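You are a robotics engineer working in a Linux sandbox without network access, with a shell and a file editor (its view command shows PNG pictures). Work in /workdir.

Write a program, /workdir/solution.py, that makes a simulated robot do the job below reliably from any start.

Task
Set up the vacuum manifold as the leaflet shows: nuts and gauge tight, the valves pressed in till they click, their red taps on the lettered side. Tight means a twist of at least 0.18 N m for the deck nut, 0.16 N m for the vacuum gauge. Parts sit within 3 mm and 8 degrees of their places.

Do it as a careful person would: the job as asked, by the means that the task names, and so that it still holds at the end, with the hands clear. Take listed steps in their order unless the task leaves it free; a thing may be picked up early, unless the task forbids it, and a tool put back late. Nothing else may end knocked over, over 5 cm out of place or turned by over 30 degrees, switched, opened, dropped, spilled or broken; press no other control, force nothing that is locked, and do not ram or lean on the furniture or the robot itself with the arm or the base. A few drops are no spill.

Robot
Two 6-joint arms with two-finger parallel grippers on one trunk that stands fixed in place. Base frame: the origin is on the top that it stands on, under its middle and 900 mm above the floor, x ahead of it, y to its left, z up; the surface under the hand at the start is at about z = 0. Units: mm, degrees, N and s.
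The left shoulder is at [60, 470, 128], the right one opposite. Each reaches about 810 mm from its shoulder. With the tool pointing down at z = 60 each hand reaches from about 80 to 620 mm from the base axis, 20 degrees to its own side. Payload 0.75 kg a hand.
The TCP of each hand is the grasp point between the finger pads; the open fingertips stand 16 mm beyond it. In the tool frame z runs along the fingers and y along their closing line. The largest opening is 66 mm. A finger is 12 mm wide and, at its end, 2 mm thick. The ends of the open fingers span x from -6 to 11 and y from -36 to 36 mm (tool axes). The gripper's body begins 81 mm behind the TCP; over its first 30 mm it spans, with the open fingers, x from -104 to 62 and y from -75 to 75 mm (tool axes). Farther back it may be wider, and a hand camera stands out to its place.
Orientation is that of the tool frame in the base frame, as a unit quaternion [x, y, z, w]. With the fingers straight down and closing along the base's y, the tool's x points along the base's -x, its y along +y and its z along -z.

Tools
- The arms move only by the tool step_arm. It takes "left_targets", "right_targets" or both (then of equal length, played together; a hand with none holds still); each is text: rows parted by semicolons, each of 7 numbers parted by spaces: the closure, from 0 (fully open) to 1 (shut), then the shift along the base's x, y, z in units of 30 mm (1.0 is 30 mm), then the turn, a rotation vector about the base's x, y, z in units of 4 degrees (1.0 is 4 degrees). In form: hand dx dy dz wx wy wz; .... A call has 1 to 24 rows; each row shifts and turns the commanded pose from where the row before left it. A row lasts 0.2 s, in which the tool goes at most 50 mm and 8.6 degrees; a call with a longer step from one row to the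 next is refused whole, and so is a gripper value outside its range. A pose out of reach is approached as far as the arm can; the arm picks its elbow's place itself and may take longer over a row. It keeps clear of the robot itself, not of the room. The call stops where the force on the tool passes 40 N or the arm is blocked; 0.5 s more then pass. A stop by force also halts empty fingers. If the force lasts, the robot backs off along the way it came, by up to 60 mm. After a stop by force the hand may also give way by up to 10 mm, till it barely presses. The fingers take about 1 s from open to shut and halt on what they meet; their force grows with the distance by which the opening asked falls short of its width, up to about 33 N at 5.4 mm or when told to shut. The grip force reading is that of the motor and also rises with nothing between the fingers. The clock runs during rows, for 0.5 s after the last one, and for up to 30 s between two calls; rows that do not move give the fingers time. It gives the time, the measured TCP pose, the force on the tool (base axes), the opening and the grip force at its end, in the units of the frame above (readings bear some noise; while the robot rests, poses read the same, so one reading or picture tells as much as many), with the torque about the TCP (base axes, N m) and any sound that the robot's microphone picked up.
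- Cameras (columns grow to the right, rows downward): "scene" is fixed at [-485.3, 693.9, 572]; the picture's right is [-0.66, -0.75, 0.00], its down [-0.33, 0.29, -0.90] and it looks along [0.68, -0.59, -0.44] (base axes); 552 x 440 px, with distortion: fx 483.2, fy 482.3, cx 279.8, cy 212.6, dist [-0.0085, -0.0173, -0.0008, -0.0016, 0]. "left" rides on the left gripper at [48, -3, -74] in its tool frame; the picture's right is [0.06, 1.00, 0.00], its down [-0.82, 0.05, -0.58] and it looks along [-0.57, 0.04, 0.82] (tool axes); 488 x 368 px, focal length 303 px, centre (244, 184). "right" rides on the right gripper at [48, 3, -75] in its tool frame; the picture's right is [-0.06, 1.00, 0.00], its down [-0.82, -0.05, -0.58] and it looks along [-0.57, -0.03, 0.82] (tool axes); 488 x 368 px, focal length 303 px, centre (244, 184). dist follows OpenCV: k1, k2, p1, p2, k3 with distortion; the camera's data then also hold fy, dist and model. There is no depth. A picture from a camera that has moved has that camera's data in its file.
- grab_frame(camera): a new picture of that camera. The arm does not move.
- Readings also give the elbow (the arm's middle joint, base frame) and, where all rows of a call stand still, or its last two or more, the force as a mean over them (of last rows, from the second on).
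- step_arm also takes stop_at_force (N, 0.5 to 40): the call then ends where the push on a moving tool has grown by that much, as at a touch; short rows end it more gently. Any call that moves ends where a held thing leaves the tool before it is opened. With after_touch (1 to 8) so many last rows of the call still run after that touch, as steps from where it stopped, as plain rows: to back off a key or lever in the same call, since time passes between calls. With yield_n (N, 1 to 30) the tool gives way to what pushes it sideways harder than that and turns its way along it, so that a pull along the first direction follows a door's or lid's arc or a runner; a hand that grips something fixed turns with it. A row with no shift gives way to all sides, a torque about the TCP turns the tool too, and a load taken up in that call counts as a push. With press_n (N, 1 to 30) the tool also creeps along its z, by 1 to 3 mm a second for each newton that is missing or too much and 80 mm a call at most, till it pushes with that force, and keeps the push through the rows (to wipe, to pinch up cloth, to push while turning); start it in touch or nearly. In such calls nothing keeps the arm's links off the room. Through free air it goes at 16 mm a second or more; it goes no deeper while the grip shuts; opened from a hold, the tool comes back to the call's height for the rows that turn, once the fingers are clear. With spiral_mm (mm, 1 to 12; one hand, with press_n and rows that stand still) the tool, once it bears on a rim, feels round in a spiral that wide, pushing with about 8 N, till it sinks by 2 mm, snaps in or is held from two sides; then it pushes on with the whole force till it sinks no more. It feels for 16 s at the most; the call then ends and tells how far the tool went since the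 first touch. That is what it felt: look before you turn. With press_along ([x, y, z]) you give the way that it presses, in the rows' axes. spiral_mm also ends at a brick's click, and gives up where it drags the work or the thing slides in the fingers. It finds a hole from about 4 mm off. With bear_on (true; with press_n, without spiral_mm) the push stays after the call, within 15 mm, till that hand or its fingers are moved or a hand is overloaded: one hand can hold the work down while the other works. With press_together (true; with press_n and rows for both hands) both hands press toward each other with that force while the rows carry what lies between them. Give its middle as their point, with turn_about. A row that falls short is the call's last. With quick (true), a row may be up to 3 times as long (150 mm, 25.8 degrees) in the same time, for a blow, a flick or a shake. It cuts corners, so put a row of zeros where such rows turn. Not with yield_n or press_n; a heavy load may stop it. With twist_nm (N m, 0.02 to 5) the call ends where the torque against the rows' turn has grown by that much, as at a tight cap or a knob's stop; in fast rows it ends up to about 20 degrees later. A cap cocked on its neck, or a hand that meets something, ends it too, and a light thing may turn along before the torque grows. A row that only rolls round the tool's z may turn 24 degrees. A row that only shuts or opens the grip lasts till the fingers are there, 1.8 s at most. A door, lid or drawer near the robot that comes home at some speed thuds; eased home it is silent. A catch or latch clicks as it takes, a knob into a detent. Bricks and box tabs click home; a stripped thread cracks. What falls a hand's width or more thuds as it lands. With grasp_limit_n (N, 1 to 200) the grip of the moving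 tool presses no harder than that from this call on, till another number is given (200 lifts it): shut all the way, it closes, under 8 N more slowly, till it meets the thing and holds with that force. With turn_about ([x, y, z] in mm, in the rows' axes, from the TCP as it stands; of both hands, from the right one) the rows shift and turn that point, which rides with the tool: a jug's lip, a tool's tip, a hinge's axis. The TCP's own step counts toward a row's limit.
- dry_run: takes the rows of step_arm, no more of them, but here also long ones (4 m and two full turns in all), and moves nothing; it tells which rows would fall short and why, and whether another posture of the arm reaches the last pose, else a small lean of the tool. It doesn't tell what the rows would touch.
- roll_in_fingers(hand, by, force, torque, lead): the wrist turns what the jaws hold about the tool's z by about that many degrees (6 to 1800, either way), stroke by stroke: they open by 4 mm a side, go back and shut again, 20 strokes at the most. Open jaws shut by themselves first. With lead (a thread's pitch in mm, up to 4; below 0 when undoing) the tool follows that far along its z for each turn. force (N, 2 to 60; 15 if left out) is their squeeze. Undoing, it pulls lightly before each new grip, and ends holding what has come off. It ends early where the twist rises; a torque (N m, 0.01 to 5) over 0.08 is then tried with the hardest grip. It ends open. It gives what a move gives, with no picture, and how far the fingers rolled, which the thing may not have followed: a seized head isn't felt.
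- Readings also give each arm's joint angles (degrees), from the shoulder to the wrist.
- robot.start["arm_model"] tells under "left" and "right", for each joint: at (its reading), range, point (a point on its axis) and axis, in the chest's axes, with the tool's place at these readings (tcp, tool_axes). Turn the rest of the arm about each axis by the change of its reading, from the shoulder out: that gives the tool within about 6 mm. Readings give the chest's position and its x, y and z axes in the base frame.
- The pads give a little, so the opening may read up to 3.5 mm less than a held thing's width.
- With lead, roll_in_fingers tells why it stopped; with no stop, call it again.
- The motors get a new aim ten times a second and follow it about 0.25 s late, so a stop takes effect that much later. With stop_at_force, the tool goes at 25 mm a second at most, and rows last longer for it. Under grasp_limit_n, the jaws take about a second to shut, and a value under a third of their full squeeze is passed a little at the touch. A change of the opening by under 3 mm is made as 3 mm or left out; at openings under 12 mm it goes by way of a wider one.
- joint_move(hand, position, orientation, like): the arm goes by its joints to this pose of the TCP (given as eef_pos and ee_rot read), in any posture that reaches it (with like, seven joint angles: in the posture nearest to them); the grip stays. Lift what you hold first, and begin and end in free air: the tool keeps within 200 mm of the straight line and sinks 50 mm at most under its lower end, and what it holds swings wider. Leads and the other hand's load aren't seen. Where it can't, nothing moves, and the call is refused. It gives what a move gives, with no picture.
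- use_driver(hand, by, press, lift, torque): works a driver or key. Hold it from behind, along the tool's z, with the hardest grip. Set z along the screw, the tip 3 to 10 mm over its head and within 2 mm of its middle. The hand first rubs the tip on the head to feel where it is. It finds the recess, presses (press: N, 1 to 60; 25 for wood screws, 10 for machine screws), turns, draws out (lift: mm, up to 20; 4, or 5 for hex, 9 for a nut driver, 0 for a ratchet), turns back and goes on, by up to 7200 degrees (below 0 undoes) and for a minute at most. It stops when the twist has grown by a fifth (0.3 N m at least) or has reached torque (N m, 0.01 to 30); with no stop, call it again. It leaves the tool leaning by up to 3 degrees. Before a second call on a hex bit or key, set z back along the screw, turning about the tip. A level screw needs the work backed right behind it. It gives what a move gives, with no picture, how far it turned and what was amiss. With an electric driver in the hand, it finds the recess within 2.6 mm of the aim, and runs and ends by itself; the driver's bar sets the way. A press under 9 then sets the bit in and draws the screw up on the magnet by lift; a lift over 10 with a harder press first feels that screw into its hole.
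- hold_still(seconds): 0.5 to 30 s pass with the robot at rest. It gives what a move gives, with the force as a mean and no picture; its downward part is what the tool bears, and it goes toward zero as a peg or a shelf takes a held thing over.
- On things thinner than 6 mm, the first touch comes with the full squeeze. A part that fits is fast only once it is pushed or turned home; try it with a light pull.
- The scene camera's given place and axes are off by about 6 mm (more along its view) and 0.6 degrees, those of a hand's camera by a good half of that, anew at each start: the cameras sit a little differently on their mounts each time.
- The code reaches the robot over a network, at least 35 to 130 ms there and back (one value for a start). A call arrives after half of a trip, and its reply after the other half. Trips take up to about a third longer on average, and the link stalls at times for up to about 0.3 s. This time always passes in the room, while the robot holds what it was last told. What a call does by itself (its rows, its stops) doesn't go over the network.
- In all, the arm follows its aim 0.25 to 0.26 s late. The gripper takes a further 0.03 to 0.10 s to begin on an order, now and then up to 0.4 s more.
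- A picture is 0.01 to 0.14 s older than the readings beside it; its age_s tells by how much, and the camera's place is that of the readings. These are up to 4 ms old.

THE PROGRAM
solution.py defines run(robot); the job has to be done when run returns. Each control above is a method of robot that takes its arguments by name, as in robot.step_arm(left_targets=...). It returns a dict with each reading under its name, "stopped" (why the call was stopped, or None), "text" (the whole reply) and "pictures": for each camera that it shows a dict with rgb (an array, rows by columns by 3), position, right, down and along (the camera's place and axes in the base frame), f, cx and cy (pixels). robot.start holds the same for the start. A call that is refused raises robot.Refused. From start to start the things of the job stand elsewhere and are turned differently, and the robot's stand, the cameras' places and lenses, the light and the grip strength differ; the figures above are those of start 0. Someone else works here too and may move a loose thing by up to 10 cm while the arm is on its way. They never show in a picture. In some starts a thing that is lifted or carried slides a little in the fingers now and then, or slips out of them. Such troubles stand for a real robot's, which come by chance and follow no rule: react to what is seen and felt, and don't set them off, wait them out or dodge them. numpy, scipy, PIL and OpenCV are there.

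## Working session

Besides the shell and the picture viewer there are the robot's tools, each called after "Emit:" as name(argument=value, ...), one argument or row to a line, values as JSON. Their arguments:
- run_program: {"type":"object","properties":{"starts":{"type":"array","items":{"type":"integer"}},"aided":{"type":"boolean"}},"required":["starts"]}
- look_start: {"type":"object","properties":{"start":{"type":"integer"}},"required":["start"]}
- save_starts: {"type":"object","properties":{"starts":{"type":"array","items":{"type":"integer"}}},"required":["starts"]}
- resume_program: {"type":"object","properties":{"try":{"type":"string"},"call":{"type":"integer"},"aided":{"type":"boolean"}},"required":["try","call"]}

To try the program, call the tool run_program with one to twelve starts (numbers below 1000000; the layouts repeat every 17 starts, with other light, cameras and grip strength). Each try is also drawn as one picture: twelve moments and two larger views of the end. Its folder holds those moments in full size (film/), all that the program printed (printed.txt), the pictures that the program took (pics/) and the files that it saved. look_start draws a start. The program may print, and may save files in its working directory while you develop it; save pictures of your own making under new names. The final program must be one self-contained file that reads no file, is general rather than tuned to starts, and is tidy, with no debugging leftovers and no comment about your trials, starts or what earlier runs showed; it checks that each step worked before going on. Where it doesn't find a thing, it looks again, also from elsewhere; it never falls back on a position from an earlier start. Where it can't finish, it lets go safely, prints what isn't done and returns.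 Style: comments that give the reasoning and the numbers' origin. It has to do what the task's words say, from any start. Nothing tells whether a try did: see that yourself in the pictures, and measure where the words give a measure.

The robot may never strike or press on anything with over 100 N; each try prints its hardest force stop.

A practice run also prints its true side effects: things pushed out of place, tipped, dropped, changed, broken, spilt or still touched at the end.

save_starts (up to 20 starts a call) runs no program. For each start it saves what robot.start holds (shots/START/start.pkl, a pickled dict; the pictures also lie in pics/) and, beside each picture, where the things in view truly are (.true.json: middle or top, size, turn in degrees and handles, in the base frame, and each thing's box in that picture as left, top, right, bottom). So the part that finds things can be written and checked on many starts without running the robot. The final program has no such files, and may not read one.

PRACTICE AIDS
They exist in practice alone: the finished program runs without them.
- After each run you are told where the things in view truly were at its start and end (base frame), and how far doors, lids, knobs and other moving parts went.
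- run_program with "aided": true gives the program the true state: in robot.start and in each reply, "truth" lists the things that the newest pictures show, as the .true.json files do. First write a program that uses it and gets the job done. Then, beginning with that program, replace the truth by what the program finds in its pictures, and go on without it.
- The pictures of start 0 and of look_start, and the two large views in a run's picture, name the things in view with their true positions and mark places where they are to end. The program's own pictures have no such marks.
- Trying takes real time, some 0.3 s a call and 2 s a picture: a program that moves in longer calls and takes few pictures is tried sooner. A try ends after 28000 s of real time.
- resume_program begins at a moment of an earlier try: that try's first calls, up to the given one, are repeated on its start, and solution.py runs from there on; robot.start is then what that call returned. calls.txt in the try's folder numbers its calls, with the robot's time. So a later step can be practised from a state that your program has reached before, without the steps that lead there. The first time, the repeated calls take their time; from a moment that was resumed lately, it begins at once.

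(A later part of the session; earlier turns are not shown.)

Emit:
run_program(
  starts=[67,68,69,70,71,72,73,74,75,76,77,78],
)

```text
start 67: the program ran to its end; ended at 1423 s after 935 calls; force stops 0; side effects: none; picture: runs/048_start67/film.png
truly, at the start (base frame, mm): manifold base middle [219.0, 127.0, 42.0], turned -97.0 degrees; waste trough middle [212.0, -111.0, 22.0], turned -9.0 degrees; manifold deck middle [308.0, 375.0, 6.0], turned -9.0 degrees; spin column middle [310.0, 525.0, 26.0], turned -93.0 degrees; column funnel middle [309.0, -225.0, 34.0], turned -81.0 degrees; spin column middle [355.0, 522.0, 26.0], turned -93.0 degrees; column funnel middle [353.0, -218.0, 34.0], turned -81.0 degrees; spin column middle [400.0, 520.0, 26.0], turned -93.0 degrees; column funnel middle [398.0, -211.0, 34.0], turned -81.0 degrees; spin column middle [445.0, 517.0, 26.0], turned -93.0 degrees; column funnel middle [442.0, -203.0, 34.0], turned -81.0 degrees; deck nut middle [87.0, -162.0, 8.0], turned -71.0 degrees; deck nut middle [136.0, -255.0, 8.0], turned -125.0 degrees; vacuum gauge middle [343.0, -339.0, 18.0], turned -110.0 degrees; luer valve middle [304.0, 480.0, 29.0], turned -93.0 degrees; luer valve middle [349.0, 477.0, 29.0], turned -93.0 degrees
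truly, at the end (base frame, mm): manifold base middle [210.0, 132.0, 42.0], turned -99.0 degrees; manifold deck middle [215.0, 162.0, 66.0], turned -99.0 degrees; spin column middle [205.0, 103.0, 111.0], turned -118.0 degrees; column funnel middle [205.0, 103.0, 145.0], turned -114.0 degrees; spin column middle [211.0, 142.0, 111.0], turned -121.0 degrees; column funnel middle [211.0, 142.0, 145.0], turned -161.0 degrees; spin column middle [217.0, 182.0, 112.0], turned -122.0 degrees; column funnel middle [217.0, 182.0, 146.0], turned -160.0 degrees; spin column middle [223.0, 220.0, 111.0], turned -99.0 degrees; column funnel middle [222.0, 219.0, 145.0], turned -114.0 degrees; deck nut middle [231.0, 266.0, 80.0], turned -3.0 degrees; deck nut middle [199.0, 58.0, 80.0], turned -13.0 degrees; vacuum gauge middle [188.0, -8.0, 68.0], turned -63.0 degrees; luer valve middle [203.0, 103.0, 83.0], turned -99.0 degrees; luer valve middle [209.0, 143.0, 83.0], turned -99.0 degrees; luer valve middle [215.0, 182.0, 83.0], turned -99.0 degrees
The manifold is set up.

start 68: the program ran to its end; ended at 786 s after 333 calls; force stops 0; side effects: none; picture: runs/048_start68/film.png
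truly, at the start (base frame, mm): manifold base middle [272.0, 159.0, 42.0], turned -104.0 degrees; waste trough middle [259.0, -90.0, 22.0], turned 28.0 degrees; manifold deck middle [290.0, 379.0, 6.0], turned -1.0 degrees; spin column middle [211.0, 528.0, 26.0], turned -97.0 degrees; column funnel middle [152.0, -205.0, 34.0], turned -92.0 degrees; spin column middle [256.0, 522.0, 26.0], turned -97.0 degrees; spin column middle [300.0, 517.0, 26.0], turned -97.0 degrees; column funnel middle [242.0, -207.0, 34.0], turned -92.0 degrees; spin column middle [345.0, 512.0, 26.0], turned -97.0 degrees; column funnel middle [287.0, -209.0, 34.0], turned -92.0 degrees; deck nut middle [95.0, -242.0, 8.0], turned -82.0 degrees; deck nut middle [226.0, -322.0, 8.0], turned -101.0 degrees; vacuum gauge middle [342.0, -308.0, 18.0], turned -58.0 degrees; luer valve middle [203.0, 483.0, 29.0], turned -97.0 degrees; luer valve middle [247.0, 478.0, 29.0], turned -97.0 degrees; luer valve middle [292.0, 473.0, 29.0], turned -97.0 degrees
truly, at the end (base frame, mm): manifold base middle [272.0, 159.0, 42.0], turned -104.0 degrees; waste trough middle [259.0, -90.0, 22.0], turned 28.0 degrees; manifold deck middle [290.0, 379.0, 6.0], turned -1.0 degrees; spin column middle [211.0, 528.0, 26.0], turned -97.0 degrees; column funnel middle [152.0, -205.0, 34.0], turned -92.0 degrees; spin column middle [256.0, 522.0, 26.0], turned -97.0 degrees; column funnel middle [197.0, -206.0, 34.0], turned -92.0 degrees; spin column middle [300.0, 517.0, 26.0], turned -97.0 degrees; column funnel middle [242.0, -207.0, 34.0], turned -92.0 degrees; spin column middle [345.0, 512.0, 26.0], turned -97.0 degrees; column funnel middle [287.0, -209.0, 34.0], turned -92.0 degrees; deck nut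 middle [95.0, -242.0, 8.0], turned -82.0 degrees; deck nut middle [226.0, -322.0, 8.0], turned -101.0 degrees; vacuum gauge middle [342.0, -308.0, 18.0], turned -58.0 degrees; luer valve middle [203.0, 483.0, 29.0], turned -97.0 degrees; luer valve middle [247.0, 478.0, 29.0], turned -97.0 degrees
survey: cannot find the deck
survey: cannot find the deck
survey: cannot find the deck
survey: cannot find the deck
survey: cannot find the deck
survey: cannot find the deck
Not done: survey, waste trough, deck, nut 1, nut 2, gauge, valve 1, valve 2, valve 3, valve 4, column 1, column 2, column 3, column 4, funnel 1, funnel 2, funnel 3, funnel 4, check of funnel 1, check of funnel 2, check of funnel 3, tidying up

start 69: the program ran to its end; ended at 1254 s after 871 calls; force stops 0; side effects: none; picture: runs/048_start69/film.png
truly, at the start (base frame, mm): manifold base middle [246.0, 137.0, 42.0], turned -79.0 degrees; waste trough middle [284.0, -114.0, 22.0], turned 8.0 degrees; manifold deck middle [326.0, 357.0, 6.0], turned 0.0 degrees; spin column middle [267.0, 513.0, 26.0], turned -89.0 degrees; column funnel middle [207.0, -199.0, 34.0], turned -88.0 degrees; spin column middle [312.0, 514.0, 26.0], turned -89.0 degrees; column funnel middle [252.0, -198.0, 34.0], turned -88.0 degrees; spin column middle [357.0, 515.0, 26.0], turned -89.0 degrees; column funnel middle [297.0, -196.0, 34.0], turned -88.0 degrees; spin column middle [402.0, 516.0, 26.0], turned -89.0 degrees; column funnel middle [342.0, -194.0, 34.0], turned -88.0 degrees; deck nut middle [109.0, -212.0, 8.0], turned -77.0 degrees; deck nut middle [133.0, -273.0, 8.0], turned -108.0 degrees; vacuum gauge middle [427.0, -253.0, 18.0], turned -123.0 degrees; luer valve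 middle [265.0, 468.0, 29.0], turned -89.0 degrees; luer valve middle [310.0, 469.0, 29.0], turned -89.0 degrees
truly, at the end (base frame, mm): manifold base middle [243.0, 138.0, 42.0], turned -80.0 degrees; manifold deck middle [236.0, 167.0, 66.0], turned -80.0 degrees; spin column middle [247.0, 109.0, 111.0], turned -100.0 degrees; column funnel middle [247.0, 109.0, 145.0], turned -5.0 degrees; spin column middle [240.0, 148.0, 111.0], turned -103.0 degrees; column funnel middle [240.0, 147.0, 145.0], turned -143.0 degrees; spin column middle [233.0, 187.0, 111.0], turned -81.0 degrees; column funnel middle [232.0, 187.0, 145.0], turned -140.0 degrees; spin column middle [226.0, 226.0, 112.0], turned -79.0 degrees; column funnel middle [226.0, 225.0, 146.0], turned -93.0 degrees; deck nut middle [256.0, 64.0, 80.0], turned -56.0 degrees; deck nut middle [218.0, 270.0, 80.0], turned -131.0 degrees; vacuum gauge middle [268.0, -2.0, 68.0], turned -13.0 degrees; luer valve middle [244.0, 108.0, 82.0], turned -80.0 degrees; luer valve middle [237.0, 147.0, 83.0], turned -80.0 degrees; luer valve middle [230.0, 186.0, 82.0], turned -79.0 degrees
The manifold is set up.

start 70: the program ran to its end; ended at 1555 s after 1044 calls; force stops 0; side effects: none; picture: runs/048_start70/film.png
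truly, at the start (base frame, mm): manifold base middle [253.0, 141.0, 42.0], turned -97.0 degrees; waste trough middle [230.0, -104.0, 22.0], turned -12.0 degrees; manifold deck middle [299.0, 365.0, 6.0], turned 0.0 degrees; spin column middle [235.0, 533.0, 26.0], turned -102.0 degrees; column funnel middle [123.0, -218.0, 34.0], turned -94.0 degrees; spin column middle [279.0, 524.0, 26.0], turned -102.0 degrees; column funnel middle [168.0, -222.0, 34.0], turned -94.0 degrees; spin column middle [323.0, 515.0, 26.0], turned -102.0 degrees; column funnel middle [212.0, -225.0, 34.0], turned -94.0 degrees; spin column middle [367.0, 506.0, 26.0], turned -102.0 degrees; column funnel middle [257.0, -228.0, 34.0], turned -94.0 degrees; deck nut middle [167.0, -303.0, 8.0], turned -54.0 degrees; deck nut middle [261.0, -320.0, 8.0], turned -56.0 degrees; vacuum gauge middle [381.0, -330.0, 18.0], turned -80.0 degrees; luer valve middle [223.0, 490.0, 29.0], turned -102.0 degrees; luer valve middle [267.0, 481.0, 29.0], turned -102.0 degrees
truly, at the end (base frame, mm): manifold base middle [240.0, 147.0, 42.0], turned -96.0 degrees; manifold deck middle [242.0, 177.0, 66.0], turned -96.0 degrees; spin column middle [236.0, 117.0, 111.0], turned -121.0 degrees; column funnel middle [236.0, 116.0, 145.0], turned -24.0 degrees; spin column middle [240.0, 157.0, 111.0], turned -121.0 degrees; column funnel middle [240.0, 157.0, 145.0], turned -21.0 degrees; spin column middle [243.0, 197.0, 111.0], turned -121.0 degrees; column funnel middle [243.0, 197.0, 145.0], turned -155.0 degrees; spin column middle [248.0, 236.0, 111.0], turned -116.0 degrees; column funnel middle [248.0, 235.0, 145.0], turned -95.0 degrees; deck nut middle [232.0, 72.0, 80.0], turned -59.0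 degrees; deck nut middle [253.0, 281.0, 80.0], turned 1.0 degrees; vacuum gauge middle [226.0, 6.0, 68.0], turned -2.0 degrees; luer valve middle [233.0, 117.0, 83.0], turned -94.0 degrees; luer valve middle [237.0, 157.0, 82.0], turned -94.0 degrees; luer valve middle [241.0, 197.0, 83.0], turned -95.0 degrees
The manifold is set up.

start 71: the program ran to its end; ended at 1509 s after 952 calls; force stops 0; side effects: none; picture: runs/048_start71/film.png
truly, at the start (base frame, mm): manifold base middle [230.0, 111.0, 42.0], turned -107.0 degrees; waste trough middle [315.0, -147.0, 22.0], turned -3.0 degrees; manifold deck middle [256.0, 380.0, 6.0], turned 11.0 degrees; spin column middle [223.0, 522.0, 26.0], turned -87.0 degrees; column funnel middle [241.0, -220.0, 34.0], turned -93.0 degrees; spin column middle [268.0, 524.0, 26.0], turned -87.0 degrees; column funnel middle [286.0, -222.0, 34.0], turned -93.0 degrees; spin column middle [313.0, 527.0, 26.0], turned -87.0 degrees; column funnel middle [331.0, -225.0, 34.0], turned -93.0 degrees; spin column middle [358.0, 529.0, 26.0], turned -87.0 degrees; column funnel middle [376.0, -227.0, 34.0], turned -93.0 degrees; deck nut middle [301.0, -336.0, 8.0], turned -94.0 degrees; deck nut middle [177.0, -299.0, 8.0], turned -100.0 degrees; vacuum gauge middle [446.0, -177.0, 18.0], turned -101.0 degrees; luer valve middle [268.0, 479.0, 29.0], turned -87.0 degrees; luer valve middle [313.0, 482.0, 29.0], turned -87.0 degrees
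truly, at the end (base frame, mm): manifold base middle [228.0, 112.0, 42.0], turned -107.0 degrees; manifold deck middle [238.0, 140.0, 66.0], turned -107.0 degrees; column funnel middle [219.0, 83.0, 145.0], turned -122.0 degrees; column funnel middle [231.0, 121.0, 145.0], turned -144.0 degrees; column funnel middle [243.0, 159.0, 145.0], turned -151.0 degrees; column funnel middle [254.0, 196.0, 145.0], turned -94.0 degrees; deck nut middle [268.0, 240.0, 80.0], turned -26.0 degrees; deck nut middle [206.0, 40.0, 80.0], turned -4.0 degrees; vacuum gauge middle [186.0, -24.0, 68.0], turned -58.0 degrees; luer valve middle [217.0, 84.0, 82.0], turned -108.0 degrees; luer valve middle [229.0, 122.0, 83.0], turned -108.0 degrees; luer valve middle [241.0, 160.0, 82.0], turned -107.0 degrees; luer valve middle [252.0, 198.0, 82.0], turned -109.0 degrees; wide parts block middle [294.0, 503.0, 9.0], turned -87.0 degrees; narrow parts block middle [312.0, -219.0, 9.0], turned -93.0 degrees; tip box lid middle [560.0, -299.0, 56.0], turned to -0.0 degrees (shut 0.0, open 110.0)
truly, parts that move: tip box lid turns from 0 (shut) to 110 (open) degrees: -0 at the start, -0 to -0 on the way, -0 at the end
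The manifold is set up.

start 72: the program ran to its end; ended at 1463 s after 1048 calls; force stops 0; side effects: none; picture: runs/048_start72/film.png
truly, at the start (base frame, mm): manifold base middle [228.0, 164.0, 42.0], turned -80.0 degrees; waste trough middle [173.0, -115.0, 22.0], turned 12.0 degrees; manifold deck middle [297.0, 392.0, 6.0], turned 0.0 degrees; spin column middle [245.0, 527.0, 26.0], turned -95.0 degrees; column funnel middle [323.0, -210.0, 34.0], turned -89.0 degrees; spin column middle [289.0, 523.0, 26.0], turned -95.0 degrees; column funnel middle [368.0, -210.0, 34.0], turned -89.0 degrees; spin column middle [334.0, 519.0, 26.0], turned -95.0 degrees; column funnel middle [413.0, -209.0, 34.0], turned -89.0 degrees; spin column middle [379.0, 515.0, 26.0], turned -95.0 degrees; column funnel middle [458.0, -209.0, 34.0], turned -89.0 degrees; deck nut middle [122.0, -223.0, 8.0], turned -117.0 degrees; deck nut middle [152.0, -322.0, 8.0], turned -98.0 degrees; vacuum gauge middle [218.0, -213.0, 18.0], turned -54.0 degrees; luer valve middle [238.0, 483.0, 29.0], turned -95.0 degrees; luer valve middle [282.0, 479.0, 29.0], turned -95.0 degrees
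truly, at the end (base frame, mm): manifold base middle [215.0, 165.0, 42.0], turned -82.0 degrees; manifold deck middle [211.0, 195.0, 66.0], turned -83.0 degrees; spin column middle [219.0, 135.0, 111.0], turned -103.0 degrees; column funnel middle [218.0, 135.0, 145.0], turned 7.0 degrees; spin column middle [213.0, 175.0, 111.0], turned -102.0 degrees; column funnel middle [213.0, 175.0, 145.0], turned -8.0 degrees; spin column middle [208.0, 214.0, 111.0], turned -102.0 degrees; column funnel middle [208.0, 214.0, 145.0], turned -143.0 degrees; spin column middle [203.0, 254.0, 111.0], turned -101.0 degrees; column funnel middle [203.0, 254.0, 145.0], turned -83.0 degrees; deck nut middle [198.0, 298.0, 80.0], turned -161.0 degrees; deck nut middle [225.0, 90.0, 80.0], turned -69.0 degrees; vacuum gauge middle [234.0, 24.0, 68.0], turned -20.0 degrees; luer valve middle [216.0, 135.0, 82.0], turned -82.0 degrees; luer valve middle [211.0, 175.0, 82.0], turned -83.0 degrees; luer valve middle [205.0, 214.0, 82.0], turned -85.0 degrees
The manifold is set up.

start 73: the program ran to its end; ended at 1295 s after 884 calls; force stops 0; side effects: none; picture: runs/048_start73/film.png
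truly, at the start (base frame, mm): manifold base middle [195.0, 142.0, 42.0], turned -73.0 degrees; waste trough middle [283.0, -97.0, 22.0], turned 20.0 degrees; manifold deck middle [298.0, 389.0, 6.0], turned -1.0 degrees; spin column middle [216.0, 521.0, 26.0], turned -97.0 degrees; column funnel middle [203.0, -223.0, 34.0], turned -90.0 degrees; spin column middle [261.0, 516.0, 26.0], turned -97.0 degrees; column funnel middle [248.0, -223.0, 34.0], turned -90.0 degrees; spin column middle [306.0, 511.0, 26.0], turned -97.0 degrees; column funnel middle [293.0, -224.0, 34.0], turned -90.0 degrees; spin column middle [350.0, 506.0, 26.0], turned -97.0 degrees; column funnel middle [338.0, -224.0, 34.0], turned -90.0 degrees; deck nut middle [141.0, -204.0, 8.0], turned -82.0 degrees; deck nut middle [317.0, -311.0, 8.0], turned -75.0 degrees; vacuum gauge middle [447.0, -263.0, 18.0], turned -121.0 degrees; luer valve middle [208.0, 477.0, 29.0], turned -97.0 degrees; luer valve middle [253.0, 472.0, 29.0], turned -97.0 degrees
truly, at the end (base frame, mm): manifold base middle [193.0, 142.0, 42.0], turned -73.0 degrees; manifold deck middle [183.0, 170.0, 66.0], turned -73.0 degrees; spin column middle [201.0, 113.0, 111.0], turned -97.0 degrees; column funnel middle [201.0, 113.0, 145.0], turned -2.0 degrees; spin column middle [189.0, 151.0, 111.0], turned -98.0 degrees; column funnel middle [188.0, 151.0, 145.0], turned -145.0 degrees; spin column middle [177.0, 190.0, 111.0], turned -94.0 degrees; column funnel middle [177.0, 190.0, 145.0], turned -135.0 degrees; spin column middle [166.0, 227.0, 112.0], turned -95.0 degrees; column funnel middle [166.0, 226.0, 146.0], turned -74.0 degrees; deck nut middle [154.0, 272.0, 80.0], turned -23.0 degrees;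 deck nut middle [214.0, 70.0, 80.0], turned -64.0 degrees; vacuum gauge middle [233.0, 6.0, 68.0], turned -8.0 degrees; luer valve middle [198.0, 112.0, 83.0], turned -72.0 degrees; luer valve middle [186.0, 150.0, 83.0], turned -72.0 degrees; luer valve middle [175.0, 189.0, 83.0], turned -76.0 degrees
The manifold is set up.

start 74: the program ran to its end; ended at 1500 s after 1042 calls; force stops 0; side effects: none; picture: runs/048_start74/film.png
truly, at the start (base frame, mm): manifold base middle [190.0, 148.0, 42.0], turned -70.0 degrees; waste trough middle [210.0, -85.0, 22.0], turned -4.0 degrees; manifold deck middle [323.0, 382.0, 6.0], turned 3.0 degrees; column funnel middle [174.0, -218.0, 34.0], turned -94.0 degrees; spin column middle [235.0, 518.0, 26.0], turned -84.0 degrees; column funnel middle [218.0, -221.0, 34.0], turned -94.0 degrees; spin column middle [280.0, 523.0, 26.0], turned -84.0 degrees; column funnel middle [263.0, -223.0, 34.0], turned -94.0 degrees; spin column middle [324.0, 528.0, 26.0], turned -84.0 degrees; column funnel middle [308.0, -226.0, 34.0], turned -94.0 degrees; deck nut middle [99.0, -221.0, 8.0], turned -76.0 degrees; deck nut middle [360.0, -215.0, 8.0], turned -90.0 degrees; vacuum gauge middle [348.0, -334.0, 18.0], turned -81.0 degrees; luer valve middle [192.0, 468.0, 29.0], turned -84.0 degrees; luer valve middle [237.0, 473.0, 29.0], turned -84.0 degrees; luer valve middle [281.0, 478.0, 29.0], turned -84.0 degrees
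truly, at the end (base frame, mm): manifold base middle [172.0, 159.0, 42.0], turned -75.0 degrees; manifold deck middle [164.0, 188.0, 66.0], turned -75.0 degrees; spin column middle [179.0, 130.0, 111.0], turned -56.0 degrees; column funnel middle [179.0, 130.0, 145.0], turned -15.0 degrees; spin column middle [169.0, 169.0, 111.0], turned -76.0 degrees; column funnel middle [169.0, 169.0, 145.0], turned -137.0 degrees; spin column middle [159.0, 208.0, 111.0], turned -75.0 degrees; column funnel middle [158.0, 208.0, 145.0], turned -147.0 degrees; spin column middle [149.0, 246.0, 112.0], turned -75.0 degrees; column funnel middle [149.0, 247.0, 146.0], turned -89.0 degrees; deck nut middle [191.0, 86.0, 80.0], turned -119.0 degrees; deck nut middle [138.0, 289.0, 80.0], turned 110.0 degrees; vacuum gauge middle [208.0, 21.0, 68.0], turned -14.0 degrees; luer valve middle [177.0, 129.0, 83.0], turned -73.0 degrees; luer valve middle [166.0, 168.0, 82.0], turned -75.0 degrees; luer valve middle [156.0, 207.0, 83.0], turned -75.0 degrees
column 1: the column 1 does not show in the fingers
The manifold is set up.

start 75: the program ran to its end; ended at 1460 s after 1009 calls; force stops 0; side effects: none; picture: runs/048_start75/film.png
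truly, at the start (base frame, mm): manifold base middle [233.0, 101.0, 42.0], turned -91.0 degrees; waste trough middle [275.0, -135.0, 22.0], turned 2.0 degrees; manifold deck middle [245.0, 345.0, 6.0], turned 0.0 degrees; spin column middle [219.0, 507.0, 26.0], turned -89.0 degrees; column funnel middle [206.0, -202.0, 34.0], turned -96.0 degrees; spin column middle [264.0, 508.0, 26.0], turned -89.0 degrees; column funnel middle [250.0, -206.0, 34.0], turned -96.0 degrees; spin column middle [309.0, 509.0, 26.0], turned -89.0 degrees; column funnel middle [295.0, -211.0, 34.0], turned -96.0 degrees; spin column middle [354.0, 510.0, 26.0], turned -89.0 degrees; column funnel middle [340.0, -215.0, 34.0], turned -96.0 degrees; deck nut middle [69.0, -249.0, 8.0], turned -120.0 degrees; deck nut middle [145.0, -230.0, 8.0], turned -102.0 degrees; vacuum gauge middle [434.0, -240.0, 18.0], turned -112.0 degrees; luer valve middle [216.0, 462.0, 29.0], turned -89.0 degrees; luer valve middle [261.0, 463.0, 29.0], turned -89.0 degrees
truly, at the end (base frame, mm): manifold base middle [227.0, 104.0, 42.0], turned -89.0 degrees; manifold deck middle [226.0, 134.0, 66.0], turned -89.0 degrees; spin column middle [227.0, 74.0, 111.0], turned -68.0 degrees; column funnel middle [227.0, 74.0, 145.0], turned -14.0 degrees; spin column middle [226.0, 115.0, 111.0], turned -111.0 degrees; column funnel middle [225.0, 115.0, 145.0], turned -120.0 degrees; column funnel middle [226.0, 154.0, 145.0], turned -153.0 degrees; column funnel middle [224.0, 194.0, 146.0], turned -89.0 degrees; deck nut middle [228.0, 29.0, 80.0], turned -43.0 degrees; vacuum gauge middle [229.0, -38.0, 68.0], turned -68.0 degrees; luer valve middle [224.0, 74.0, 82.0], turned -88.0 degrees; luer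 valve middle [223.0, 114.0, 83.0], turned -88.0 degrees; luer valve middle [223.0, 154.0, 82.0], turned -89.0 degrees; wide parts block middle [285.0, 487.0, 9.0], turned -87.0 degrees; narrow parts block middle [274.0, -207.0, 9.0], turned -96.0 degrees; tip box lid middle [560.0, -299.0, 56.0], turned to -0.0 degrees (shut 0.0, open 110.0)
truly, parts that move: tip box lid turns from 0 (shut) to 110 (open) degrees: -0 at the start, -0 to -0 on the way, -0 at the end
The manifold is set up.

start 76: the program ran to its end; ended at 1565 s after 1031 calls; force stops 0; side effects: none; picture: runs/048_start76/film.png
truly, at the start (base frame, mm): manifold base middle [250.0, 118.0, 42.0], turned -106.0 degrees; waste trough middle [237.0, -113.0, 22.0], turned -3.0 degrees; manifold deck middle [339.0, 386.0, 6.0], turned 3.0 degrees; spin column middle [261.0, 530.0, 26.0], turned -91.0 degrees; column funnel middle [205.0, -196.0, 34.0], turned -89.0 degrees; spin column middle [306.0, 529.0, 26.0], turned -91.0 degrees; column funnel middle [250.0, -195.0, 34.0], turned -89.0 degrees; spin column middle [351.0, 529.0, 26.0], turned -91.0 degrees; column funnel middle [295.0, -194.0, 34.0], turned -89.0 degrees; spin column middle [396.0, 528.0, 26.0], turned -91.0 degrees; column funnel middle [340.0, -194.0, 34.0], turned -89.0 degrees; deck nut middle [129.0, -304.0, 8.0], turned -126.0 degrees; deck nut middle [219.0, -295.0, 8.0], turned -110.0 degrees; vacuum gauge middle [383.0, -262.0, 18.0], turned -69.0 degrees; luer valve middle [257.0, 485.0, 29.0], turned -91.0 degrees; luer valve middle [302.0, 484.0, 29.0], turned -91.0 degrees
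truly, at the end (base frame, mm): manifold base middle [243.0, 123.0, 42.0], turned -103.0 degrees; manifold deck middle [249.0, 151.0, 66.0], turned -103.0 degrees; spin column middle [235.0, 93.0, 111.0], turned -121.0 degrees; column funnel middle [235.0, 93.0, 145.0], turned -39.0 degrees; spin column middle [244.0, 132.0, 111.0], turned -127.0 degrees; column funnel middle [244.0, 132.0, 145.0], turned -169.0 degrees; spin column middle [253.0, 171.0, 111.0], turned -124.0 degrees; column funnel middle [253.0, 171.0, 145.0], turned -177.0 degrees; spin column middle [262.0, 210.0, 111.0], turned -124.0 degrees; column funnel middle [261.0, 210.0, 145.0], turned -88.0 degrees; deck nut middle [273.0, 254.0, 80.0], turned -16.0 degrees; deck nut middle [226.0, 50.0, 80.0], turned -47.0 degrees; vacuum gauge middle [211.0, -16.0, 68.0], turned -10.0 degrees; luer valve middle [233.0, 94.0, 83.0], turned -105.0 degrees; luer valve middle [242.0, 133.0, 82.0], turned -104.0 degrees; luer valve middle [251.0, 172.0, 83.0], turned -103.0 degrees
nut 1: the nut 1 does not show in the fingers
nut 1: the nut 1 does not show in the fingers
nut 1: the nut 1 does not show in the fingers
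column 2: the column 2 does not show in the fingers
The manifold is set up.

start 77: the program ran to its end; ended at 1528 s after 1003 calls; force stops 0; side effects: none; picture: runs/048_start77/film.png
truly, at the start (base frame, mm): manifold base middle [209.0, 132.0, 42.0], turned -64.0 degrees; waste trough middle [271.0, -112.0, 22.0], turned -21.0 degrees; manifold deck middle [288.0, 385.0, 6.0], turned 2.0 degrees; spin column middle [204.0, 523.0, 26.0], turned -97.0 degrees; column funnel middle [214.0, -220.0, 34.0], turned -89.0 degrees; spin column middle [248.0, 518.0, 26.0], turned -97.0 degrees; column funnel middle [259.0, -220.0, 34.0], turned -89.0 degrees; spin column middle [293.0, 512.0, 26.0], turned -97.0 degrees; column funnel middle [304.0, -219.0, 34.0], turned -89.0 degrees; spin column middle [338.0, 507.0, 26.0], turned -97.0 degrees; column funnel middle [349.0, -218.0, 34.0], turned -89.0 degrees; deck nut middle [134.0, -284.0, 8.0], turned -101.0 degrees; deck nut middle [147.0, -205.0, 8.0], turned -101.0 degrees; vacuum gauge middle [332.0, -294.0, 18.0], turned -103.0 degrees; luer valve middle [195.0, 479.0, 29.0], turned -97.0 degrees; luer valve middle [240.0, 474.0, 29.0], turned -97.0 degrees
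truly, at the end (base frame, mm): manifold base middle [195.0, 145.0, 42.0], turned -69.0 degrees; manifold deck middle [184.0, 173.0, 66.0], turned -68.0 degrees; spin column middle [206.0, 117.0, 111.0], turned -87.0 degrees; column funnel middle [206.0, 117.0, 145.0], turned 5.0 degrees; spin column middle [191.0, 155.0, 111.0], turned -96.0 degrees; column funnel middle [191.0, 155.0, 145.0], turned -142.0 degrees; spin column middle [177.0, 191.0, 111.0], turned -88.0 degrees; column funnel middle [176.0, 191.0, 145.0], turned -132.0 degrees; spin column middle [162.0, 228.0, 111.0], turned -88.0 degrees; column funnel middle [162.0, 227.0, 145.0], turned -83.0 degrees; deck nut middle [222.0, 75.0, 80.0], turned -33.0 degrees; deck nut middle [146.0, 270.0, 80.0], turned 69.0 degrees; vacuum gauge middle [247.0, 12.0, 68.0], turned -64.0 degrees; luer valve middle [203.0, 116.0, 82.0], turned -69.0 degrees; luer valve middle [189.0, 153.0, 82.0], turned -66.0 degrees; luer valve middle [174.0, 190.0, 82.0], turned -69.0 degrees
The manifold is set up.

start 78: the program ran to its end; ended at 1422 s after 915 calls; force stops 0; side effects: none; picture: runs/048_start78/film.png
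truly, at the start (base frame, mm): manifold base middle [239.0, 86.0, 42.0], turned -84.0 degrees; waste trough middle [205.0, -139.0, 22.0], turned 3.0 degrees; manifold deck middle [166.0, 341.0, 6.0], turned 11.0 degrees; spin column middle [251.0, 526.0, 26.0], turned -98.0 degrees; column funnel middle [204.0, -225.0, 34.0], turned -84.0 degrees; spin column middle [296.0, 520.0, 26.0], turned -98.0 degrees; column funnel middle [248.0, -220.0, 34.0], turned -84.0 degrees; spin column middle [341.0, 514.0, 26.0], turned -98.0 degrees; column funnel middle [293.0, -215.0, 34.0], turned -84.0 degrees; spin column middle [385.0, 508.0, 26.0], turned -98.0 degrees; column funnel middle [338.0, -211.0, 34.0], turned -84.0 degrees; deck nut middle [92.0, -292.0, 8.0], turned -108.0 degrees; deck nut middle [384.0, -296.0, 8.0], turned -102.0 degrees; vacuum gauge middle [433.0, -204.0, 18.0], turned -89.0 degrees; luer valve middle [242.0, 482.0, 29.0], turned -98.0 degrees; luer valve middle [287.0, 476.0, 29.0], turned -98.0 degrees
truly, at the end (base frame, mm): manifold base middle [237.0, 86.0, 42.0], turned -85.0 degrees; manifold deck middle [234.0, 115.0, 66.0], turned 95.0 degrees; spin column middle [239.0, 56.0, 111.0], turned -105.0 degrees; column funnel middle [239.0, 56.0, 145.0], turned -98.0 degrees; spin column middle [235.0, 96.0, 111.0], turned -111.0 degrees; column funnel middle [235.0, 95.0, 145.0], turned -99.0 degrees; spin column middle [232.0, 135.0, 111.0], turned -105.0 degrees; column funnel middle [231.0, 135.0, 145.0], turned -145.0 degrees; spin column middle [228.0, 174.0, 111.0], turned -108.0 degrees; column funnel middle [228.0, 174.0, 145.0], turned -85.0 degrees; deck nut middle [244.0, 12.0, 80.0], turned -47.0 degrees; deck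 nut middle [224.0, 221.0, 80.0], turned 11.0 degrees; vacuum gauge middle [250.0, -55.0, 68.0], turned -59.0 degrees; luer valve middle [237.0, 55.0, 82.0], turned -85.0 degrees; luer valve middle [233.0, 95.0, 83.0], turned -82.0 degrees; luer valve middle [229.0, 135.0, 83.0], turned -85.0 degrees
The manifold is set up.
```

```bash
cd /workdir; cmp solution.py dev/solution48.py && echo same; wc -l solution.py src/*; ls runs/048_start68 runs/048_start68/pics; cat runs/048_start68/printed.txt
```

```text
same
  1820 solution.py
   108 src/a_geometry.py
   250 src/b_shapes.py
   159 src/c_vision.py
   258 src/d_world.py
   349 src/e_arm.py
   192 src/f_bench.py
   324 src/g_hands.py
   180 src/h_job.py
  3640 total
runs/048_start68:
calls.txt
film
film.png
pics
printed.txt
solution.py

runs/048_start68/pics:
000_left.json
000_left.png
000_right.json
000_right.png
000_scene.json
000_scene.png
004_left.json
004_left.png
007_left.json
007_left.png
010_left.json
010_left.png
012_left.json
012_left.png
015_left.json
015_left.png
018_left.json
018_left.png
020_left.json
020_left.png
028_right.json
028_right.png
031_right.json
031_right.png
033_right.json
033_right.png
035_right.json
035_right.png
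038_right.json
038_right.png
042_right.json
042_right.png
046_right.json
046_right.png
049_right.json
049_right.png
055_left.json
055_left.png
058_left.json
058_left.png
060_left.json
060_left.png
063_left.json
063_left.png
065_left.json
065_left.png
068_left.json
068_left.png
070_left.json
070_left.png
073_left.json
073_left.png
076_left.json
076_left.png
079_left.json
079_left.png
081_left.json
081_left.png
084_left.json
084_left.png
086_left.json
086_left.png
089_left.json
089_left.png
091_left.json
091_left.png
097_right.json
097_right.png
100_right.json
100_right.png
102_right.json
102_right.png
104_right.json
104_right.png
106_right.json
106_right.png
110_right.json
110_right.png
114_right.json
114_right.png
116_right.json
116_right.png
122_left.json
122_left.png
124_left.json
124_left.png
126_left.json
126_left.png
129_left.json
129_left.png
131_left.json
131_left.png
133_left.json
133_left.png
136_left.json
136_left.png
138_left.json
138_left.png
141_left.json
141_left.png
143_left.json
143_left.png
146_left.json
146_left.png
148_left.json
148_left.png
150_left.json
150_left.png
152_left.json
152_left.png
155_left.json
155_left.png
160_right.json
160_right.png
163_right.json
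163_right.png
165_right.json
165_right.png
167_right.json
167_right.png
169_right.json
169_right.png
173_right.json
173_right.png
176_right.json
176_right.png
178_right.json
178_right.png
184_left.json
184_left.png
186_left.json
186_left.png
188_left.json
188_left.png
191_left.json
191_left.png
193_left.json
193_left.png
195_left.json
195_left.png
197_left.json
197_left.png
199_left.json
199_left.png
203_left.json
203_left.png
205_left.json
205_left.png
207_left.json
207_left.png
209_left.json
209_left.png
212_left.json
212_left.png
214_left.json
214_left.png
216_left.json
216_left.png
222_right.json
222_right.png
224_right.json
224_right.png
226_right.json
226_right.png
228_right.json
228_right.png
230_right.json
230_right.png
233_right.json
233_right.png
237_right.json
237_right.png
239_right.json
239_right.png
244_left.json
244_left.png
246_left.json
246_left.png
249_left.json
249_left.png
251_left.json
251_left.png
253_left.json
253_left.png
255_left.json
255_left.png
257_left.json
257_left.png
259_left.json
259_left.png
263_left.json
263_left.png
265_left.json
265_left.png
267_left.json
267_left.png
269_left.json
269_left.png
271_left.json
271_left.png
273_left.json
273_left.png
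276_left.json
276_left.png
281_right.json
281_right.png
283_right.json
283_right.png
285_right.json
285_right.png
287_right.json
287_right.png
289_right.json
289_right.png
293_right.json
293_right.png
296_right.json
296_right.png
298_right.json
298_right.png
303_left.json
303_left.png
306_left.json
306_left.png
308_left.json
308_left.png
310_left.json
310_left.png
312_left.json
312_left.png
314_left.json
314_left.png
316_left.json
316_left.png
318_left.json
318_left.png
322_left.json
322_left.png
324_left.json
324_left.png
326_left.json
326_left.png
328_left.json
328_left.png
330_left.json
330_left.png
332_left.json
332_left.png
334_left.json
334_left.png
340_right.json
340_right.png
342_right.json
342_right.png
344_right.json
344_right.png
346_right.json
346_right.png
348_right.json
348_right.png
351_right.json
351_right.png
355_right.json
355_right.png
357_right.json
357_right.png
362_left.json
362_left.png
364_left.json
364_left.png
366_left.json
366_left.png
368_left.json
368_left.png
370_left.json
370_left.png
373_left.json
373_left.png
375_left.json
375_left.png
377_left.json
377_left.png
survey: cannot find the deck
survey: cannot find the deck
survey: cannot find the deck
survey: cannot find the deck
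survey: cannot find the deck
survey: cannot find the deck
Not done: survey, waste trough, deck, nut 1, nut 2, gauge, valve 1, valve 2, valve 3, valve 4, column 1, column 2, column 3, column 4, funnel 1, funnel 2, funnel 3, funnel 4, check of funnel 1, check of funnel 2, check of funnel 3, tidying up
```

```bash
cd /workdir; cat src/d_world.py
```

```text
# ---------------------------------------------------------------------------- the estimate

class Node:
    """A frame that hangs on another, or on the bench.  Its small errors are six of the states."""

    def __init__(self, world, name="", shape=None, hold=None):
        self.world, self.name, self.shape, self.hold = world, name, shape, hold
        self.parent, self.local, self.known = None, np.eye(4), False
        self.seats, self.source = {}, None    # its places on other parts; where it was picked up
        self.in_hand = None                   # how it sat in the fingers when it was let go
        self.slot = world.new_states(6)
        world.nodes.append(self)

    def pose(self):
        return self.parent.pose() @ self.local if self.parent else self.local

    def jacobian(self):
        """How the states move this frame in the world."""
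        matrix = self.parent.jacobian() if self.parent else np.zeros((6, len(self.world.cov)))
        matrix[:, self.slot] += adjoint(self.pose())
        return matrix

    def nudge(self, change):
        self.local = self.local @ exp(change[self.slot])

    def root(self):
        """The lowest part of the stack that this one belongs to."""
        return self.parent.root() if self.parent and self.parent.shape else self

    def stack(self):
        return [part for part in self.world.parts() if part.root() is self]

    def put(self, parent, local, sigma, about=np.eye(4)):
        """Start afresh from this pose."""
        self.parent, self.local, self.known = parent, local, True
        self.world.cov[self.slot] = self.world.cov[:, self.slot] = 0
        self.loosen(sigma, about)
        return self

    def loosen(self, sigma, about=np.eye(4)):
        """Allow for a motion of this size in the axes of a frame, which is given in this one."""
        motion = adjoint(about) * sigma
        self.world.cov[self.slot, self.slot] += motion @ motion.T

    def hand_to(self, parent, sigma):
        """Hang on another frame from now on, without moving."""
        pose, motion = self.pose(), self.jacobian()
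        if parent:
            motion -= parent.jacobian()
        change = np.eye(len(self.world.cov))
        change[self.slot] = adjoint(inv(pose)) @ motion
        self.world.cov = change @ self.world.cov @ change.T
        self.parent, self.local = parent, inv(parent.pose()) @ pose if parent else pose
        self.loosen(sigma)

    def lose(self):
        """Its place is unknown from now on; the last pose stays as a hint for the search."""
        self.parent, self.local, self.known = None, self.pose(), False


class World:
    """The poses of all frames with their joint covariance: an iterated Kalman filter."""

    # However many points a part shows, its model is only so exact.
    MODEL_ERROR = spread(.15, .1)

    def __init__(self):
        self.nodes, self.cov = [], np.zeros((0, 0))

    def new_states(self, count):
        self.cov = np.pad(self.cov, (0, count))
        return slice(len(self.cov) - count, len(self.cov))

    def save(self):
        return self.cov.copy(), [dict(vars(node)) for node in self.nodes]

    def restore(self, saved):
        self.cov = saved[0].copy()
        for node, values in zip(self.nodes, saved[1]):
            vars(node).update(values)

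    def parts(self):
        return [node for node in self.nodes if node.shape and node.root().known]

    def sightings(self, picture, camera, parts):
        """For each of these parts that should show: points, pixels, normals, kinds."""
        back = inv(camera.pose())
        poses = {part: back @ part.pose() for part in self.parts()}
        found = {}
        for part in parts:
            screens = [(other.shape, pose) for other, pose in poses.items() if other is not part]
            sighting = picture.visible(part.shape, poses[part], screens)
            if len(sighting[0]) >= 6:
                found[part] = sighting
        return found

    @staticmethod
    def gradients(picture, pose, points, normal):
        """How far the pixels go along their normals when the part moves in its own axes."""
        seen = apply(pose, points)
        slope = np.c_[normal, -(normal * seen[:, :2]).sum(1) / seen[:, 2]]
        slope = slope * picture.focal / seen[:, 2:] @ pose[:3, :3]
        return np.c_[slope, np.cross(points, slope)]

    @staticmethod
    def relative(part, camera):
        """How the states move a part against the camera, in the part's axes."""
        return adjoint(inv(part.pose())) @ (part.jacobian() - camera.jacobian())

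    def nudge(self, change):
        for node in self.nodes:
            node.nudge(change)

    def fit(self, picture, camera, sight, reaches, guess=0):
        """Move the states so that the edges which sight() lists lie on those of the picture.

        It begins at a guess of that move, and searches the edges within each reach (px) in turn.
        """
        size = len(self.cov)
        total, gain = np.zeros(size) + guess, self.cov
        self.nudge(total)
        for reach in reaches:
            matches = {}
            for part, (points, pixels, normal, kind) in sight().items():
                offset, strength = picture.search(pixels, normal, kind, reach)
                matches[part] = (points, normal, offset + (pixels * normal).sum(1)[:, None],
                                 np.minimum(strength / 10, 1), self.relative(part, camera))
            # The width of the robust weights shrinks from the search's reach to an edge's noise.
            for width in np.geomspace(reach, max(.6, reach / 6), 4):
                back = inv(camera.pose())
                information, pull = np.zeros((size, size)), np.zeros(size)
                for part, (points, normal, target, trust, motion) in matches.items():
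                    pose = back @ part.pose()
                    miss = target - (picture.project(apply(pose, points)) * normal).sum(1)[:, None]
                    weight = trust / (1 + (miss / width) ** 2) ** 2
                    pick = np.arange(len(points)), weight.argmax(1)
                    rows = self.gradients(picture, pose, points, normal)
                    weighted = rows.T * weight[pick] / (1.5 * width) ** 2
                    capped = np.linalg.solve(np.eye(6) + weighted @ rows * self.MODEL_ERROR ** 2,
                                             weighted)
                    information += motion.T @ (capped @ rows) @ motion
                    pull += motion.T @ (capped @ miss[pick])
                gain = np.linalg.solve(np.eye(size) + self.cov @ information, self.cov)
                change = gain @ (pull + information @ total) - total
                total += change
                self.nudge(change)
        self.cov = (gain + gain.T) / 2

    def guesses(self, picture, camera, sightings, count):
        """Moves of the states that lay a stack on the picture's edges, the best first.

        The three ways in which its place in the picture is least certain are tried on a grid.
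        """
        body = next(iter(sightings))
        pose, motion = inv(camera.pose()) @ body.pose(), self.relative(body, camera)
        points = np.vstack([apply(inv(body.pose()) @ part.pose(), seen[0]) for part, seen in sightings.items()])
        pixels, normal, kind = (np.concatenate([seen[k] for seen in sightings.values()]) for k in (1, 2, 3))
        every = slice(None, None, 1 + len(points) // 120)
        points, pixels, normal, kind = points[every], pixels[every], normal[every], kind[every]
        own = np.linalg.cholesky(motion @ self.cov @ motion.T + np.diag(spread(.01, .01) ** 2))
        flow = np.stack([self.gradients(picture, pose, points, np.tile(axis, (len(points), 1)))
                         for axis in np.eye(2)], 1).reshape(-1, 6) @ own
        _, sizes, ways = np.linalg.svd(flow / len(points) ** .5, full_matrices=False)
        spans = np.minimum(3 * sizes[:3], 60)
        step = max(1.5, (np.prod(2 * spans + 2) / 15000) ** (1 / 3))
        grid = np.stack(np.meshgrid(*(np.arange(-(span // step), span // step + 1) * step for span in spans)), -1)
        grid = grid.reshape(-1, 3)
        grid = grid[np.square(grid / sizes[:3]).sum(1) < 10]
        tries = grid / sizes[:3] @ ways[:3]
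        score = picture.rate(pixels + (tries @ flow.T).reshape(len(tries), -1, 2), normal, kind).sum(1)
        score *= np.exp(-.03 * np.square(tries).sum(1))
        for _ in range(count):
            best = score.argmax()
            if score[best] > 0:
                yield self.cov @ motion.T @ np.linalg.solve(own.T, tries[best])
            score[np.linalg.norm(grid - grid[best], axis=1) < 5] = 0

    def doubt(self, picture, camera, sightings):
        """How uncertain it is, in px, where these edges lie."""
        variance = []
        for part, (points, _, normal, _) in sightings.items():
            pose = inv(camera.pose()) @ part.pose()
            rows = self.gradients(picture, pose, points, normal) @ self.relative(part, camera)
            variance.extend(((rows @ self.cov) * rows).sum(1))
        return np.sqrt(np.percentile(variance, 85))

    def widen(self, part, camera):
        """Take the part's place against the camera as three times less certain."""
        motion = self.relative(part, camera)
        shared = self.cov @ motion.T
        self.cov = self.cov + 8 * shared @ np.linalg.solve(motion @ shared + np.eye(6) * 1e-9, shared.T)

    def match(self, picture, camera, stack, enough=.53, rounds=2):
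        """Fit a stack of parts, after sliding it to where it matches best.

        Short of a good fit, a second round searches more widely and has to do clearly better.
        Returns each part's counts of points; if none fits, nothing is learnt and None is returned.
        """
        sight = partial(self.sightings, picture, camera, stack)
        seen = sight()
        if not seen:
            return None
        start, best = self.save(), (enough, None, self.save())
        for handicap in (0, .07)[:rounds]:
            if best[1] and best[0] > .68:
                break
            self.restore(start)
            if handicap:
                self.widen(stack[0], camera)
            saved = self.save()
            # A long reach copes with a wrong turn or distance, a short one with edges close together.
            searches = [(12, 7, 4, 3, 2)] * int(handicap > 0 or self.doubt(picture, camera, seen) > 15)
            for guess, reaches in product(list(self.guesses(picture, camera, seen, 2)),
                                          searches + [(4, 3, 2), (2, 2, 2)]):
                self.restore(saved)
                self.fit(picture, camera, sight, reaches, guess)
                score, counts = self.agreement(picture, camera, stack)
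                if score - handicap > best[0]:
                    best = (score - handicap, counts, self.save())
                if best[0] > .72:
                    break
        self.restore(best[2])
        return best[1]

    def agreement(self, picture, camera, stack):
        """A score from 0 to 1, and for each part how many points should show and lie on an edge.

        A long part fits along its sides even in the wrong place.  So the score is the share of
        the evidence that the picture bears out, as a geometric mean over the six ways to move.
        """
        counts, evidence, root = {}, np.zeros((2, 6, 6)), stack[0].root().pose()
        for part, (points, pixels, normal, kind) in self.sightings(picture, camera, stack).items():
            offset = picture.search(pixels, normal, kind, 3)[0]
            offset = np.take_along_axis(offset, np.abs(offset).argmin(1)[:, None], 1)
            met = (np.abs(offset[:, 0]) < .9) & (picture.rate(pixels + offset * normal, normal, kind) > .2)
            counts[part] = np.array([len(pixels), met.sum()])
            rows = self.gradients(picture, inv(camera.pose()) @ root, apply(inv(root) @ part.pose(), points), normal)
            evidence += [rows.T @ rows, rows.T * np.maximum(met, .01) @ rows]
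        whole, borne = np.linalg.det(evidence + np.eye(6) * 1e-3)
        return (borne / whole) ** (1 / 6) * bool(counts), counts

    def update(self, picture, camera, wanted=None, ignored=None):
        """Learn from a picture, stack by stack; returns the lowest parts of those that fit."""
        stacks = {}
        parts = [part for part in self.parts() if part is not ignored]
        for part, seen in self.sightings(picture, camera, parts).items():
            stacks.setdefault(part.root(), {})[part] = seen
        sizes = {root: sum(len(seen[0]) for seen in stack.values()) for root, stack in stacks.items()}
        fitted = []
        for root in sorted(stacks, key=sizes.get, reverse=True):
            doubt = self.doubt(picture, camera, stacks[root])
            seen = apply(inv(camera.pose()) @ root.pose(), root.shape.rows[:, :3])
            share = picture.shows(picture.project(seen)).mean()
            # A glimpse of a thing can fit in a wrong place, so it only counts where well foreseen.
            if sizes[root] >= 30 and (root is wanted or doubt < (20 if share > .6 else 8)):
                if self.match(picture, camera, list(stacks[root]), rounds=1 + (root is wanted)):
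                    fitted.append(root)
        return fitted
```

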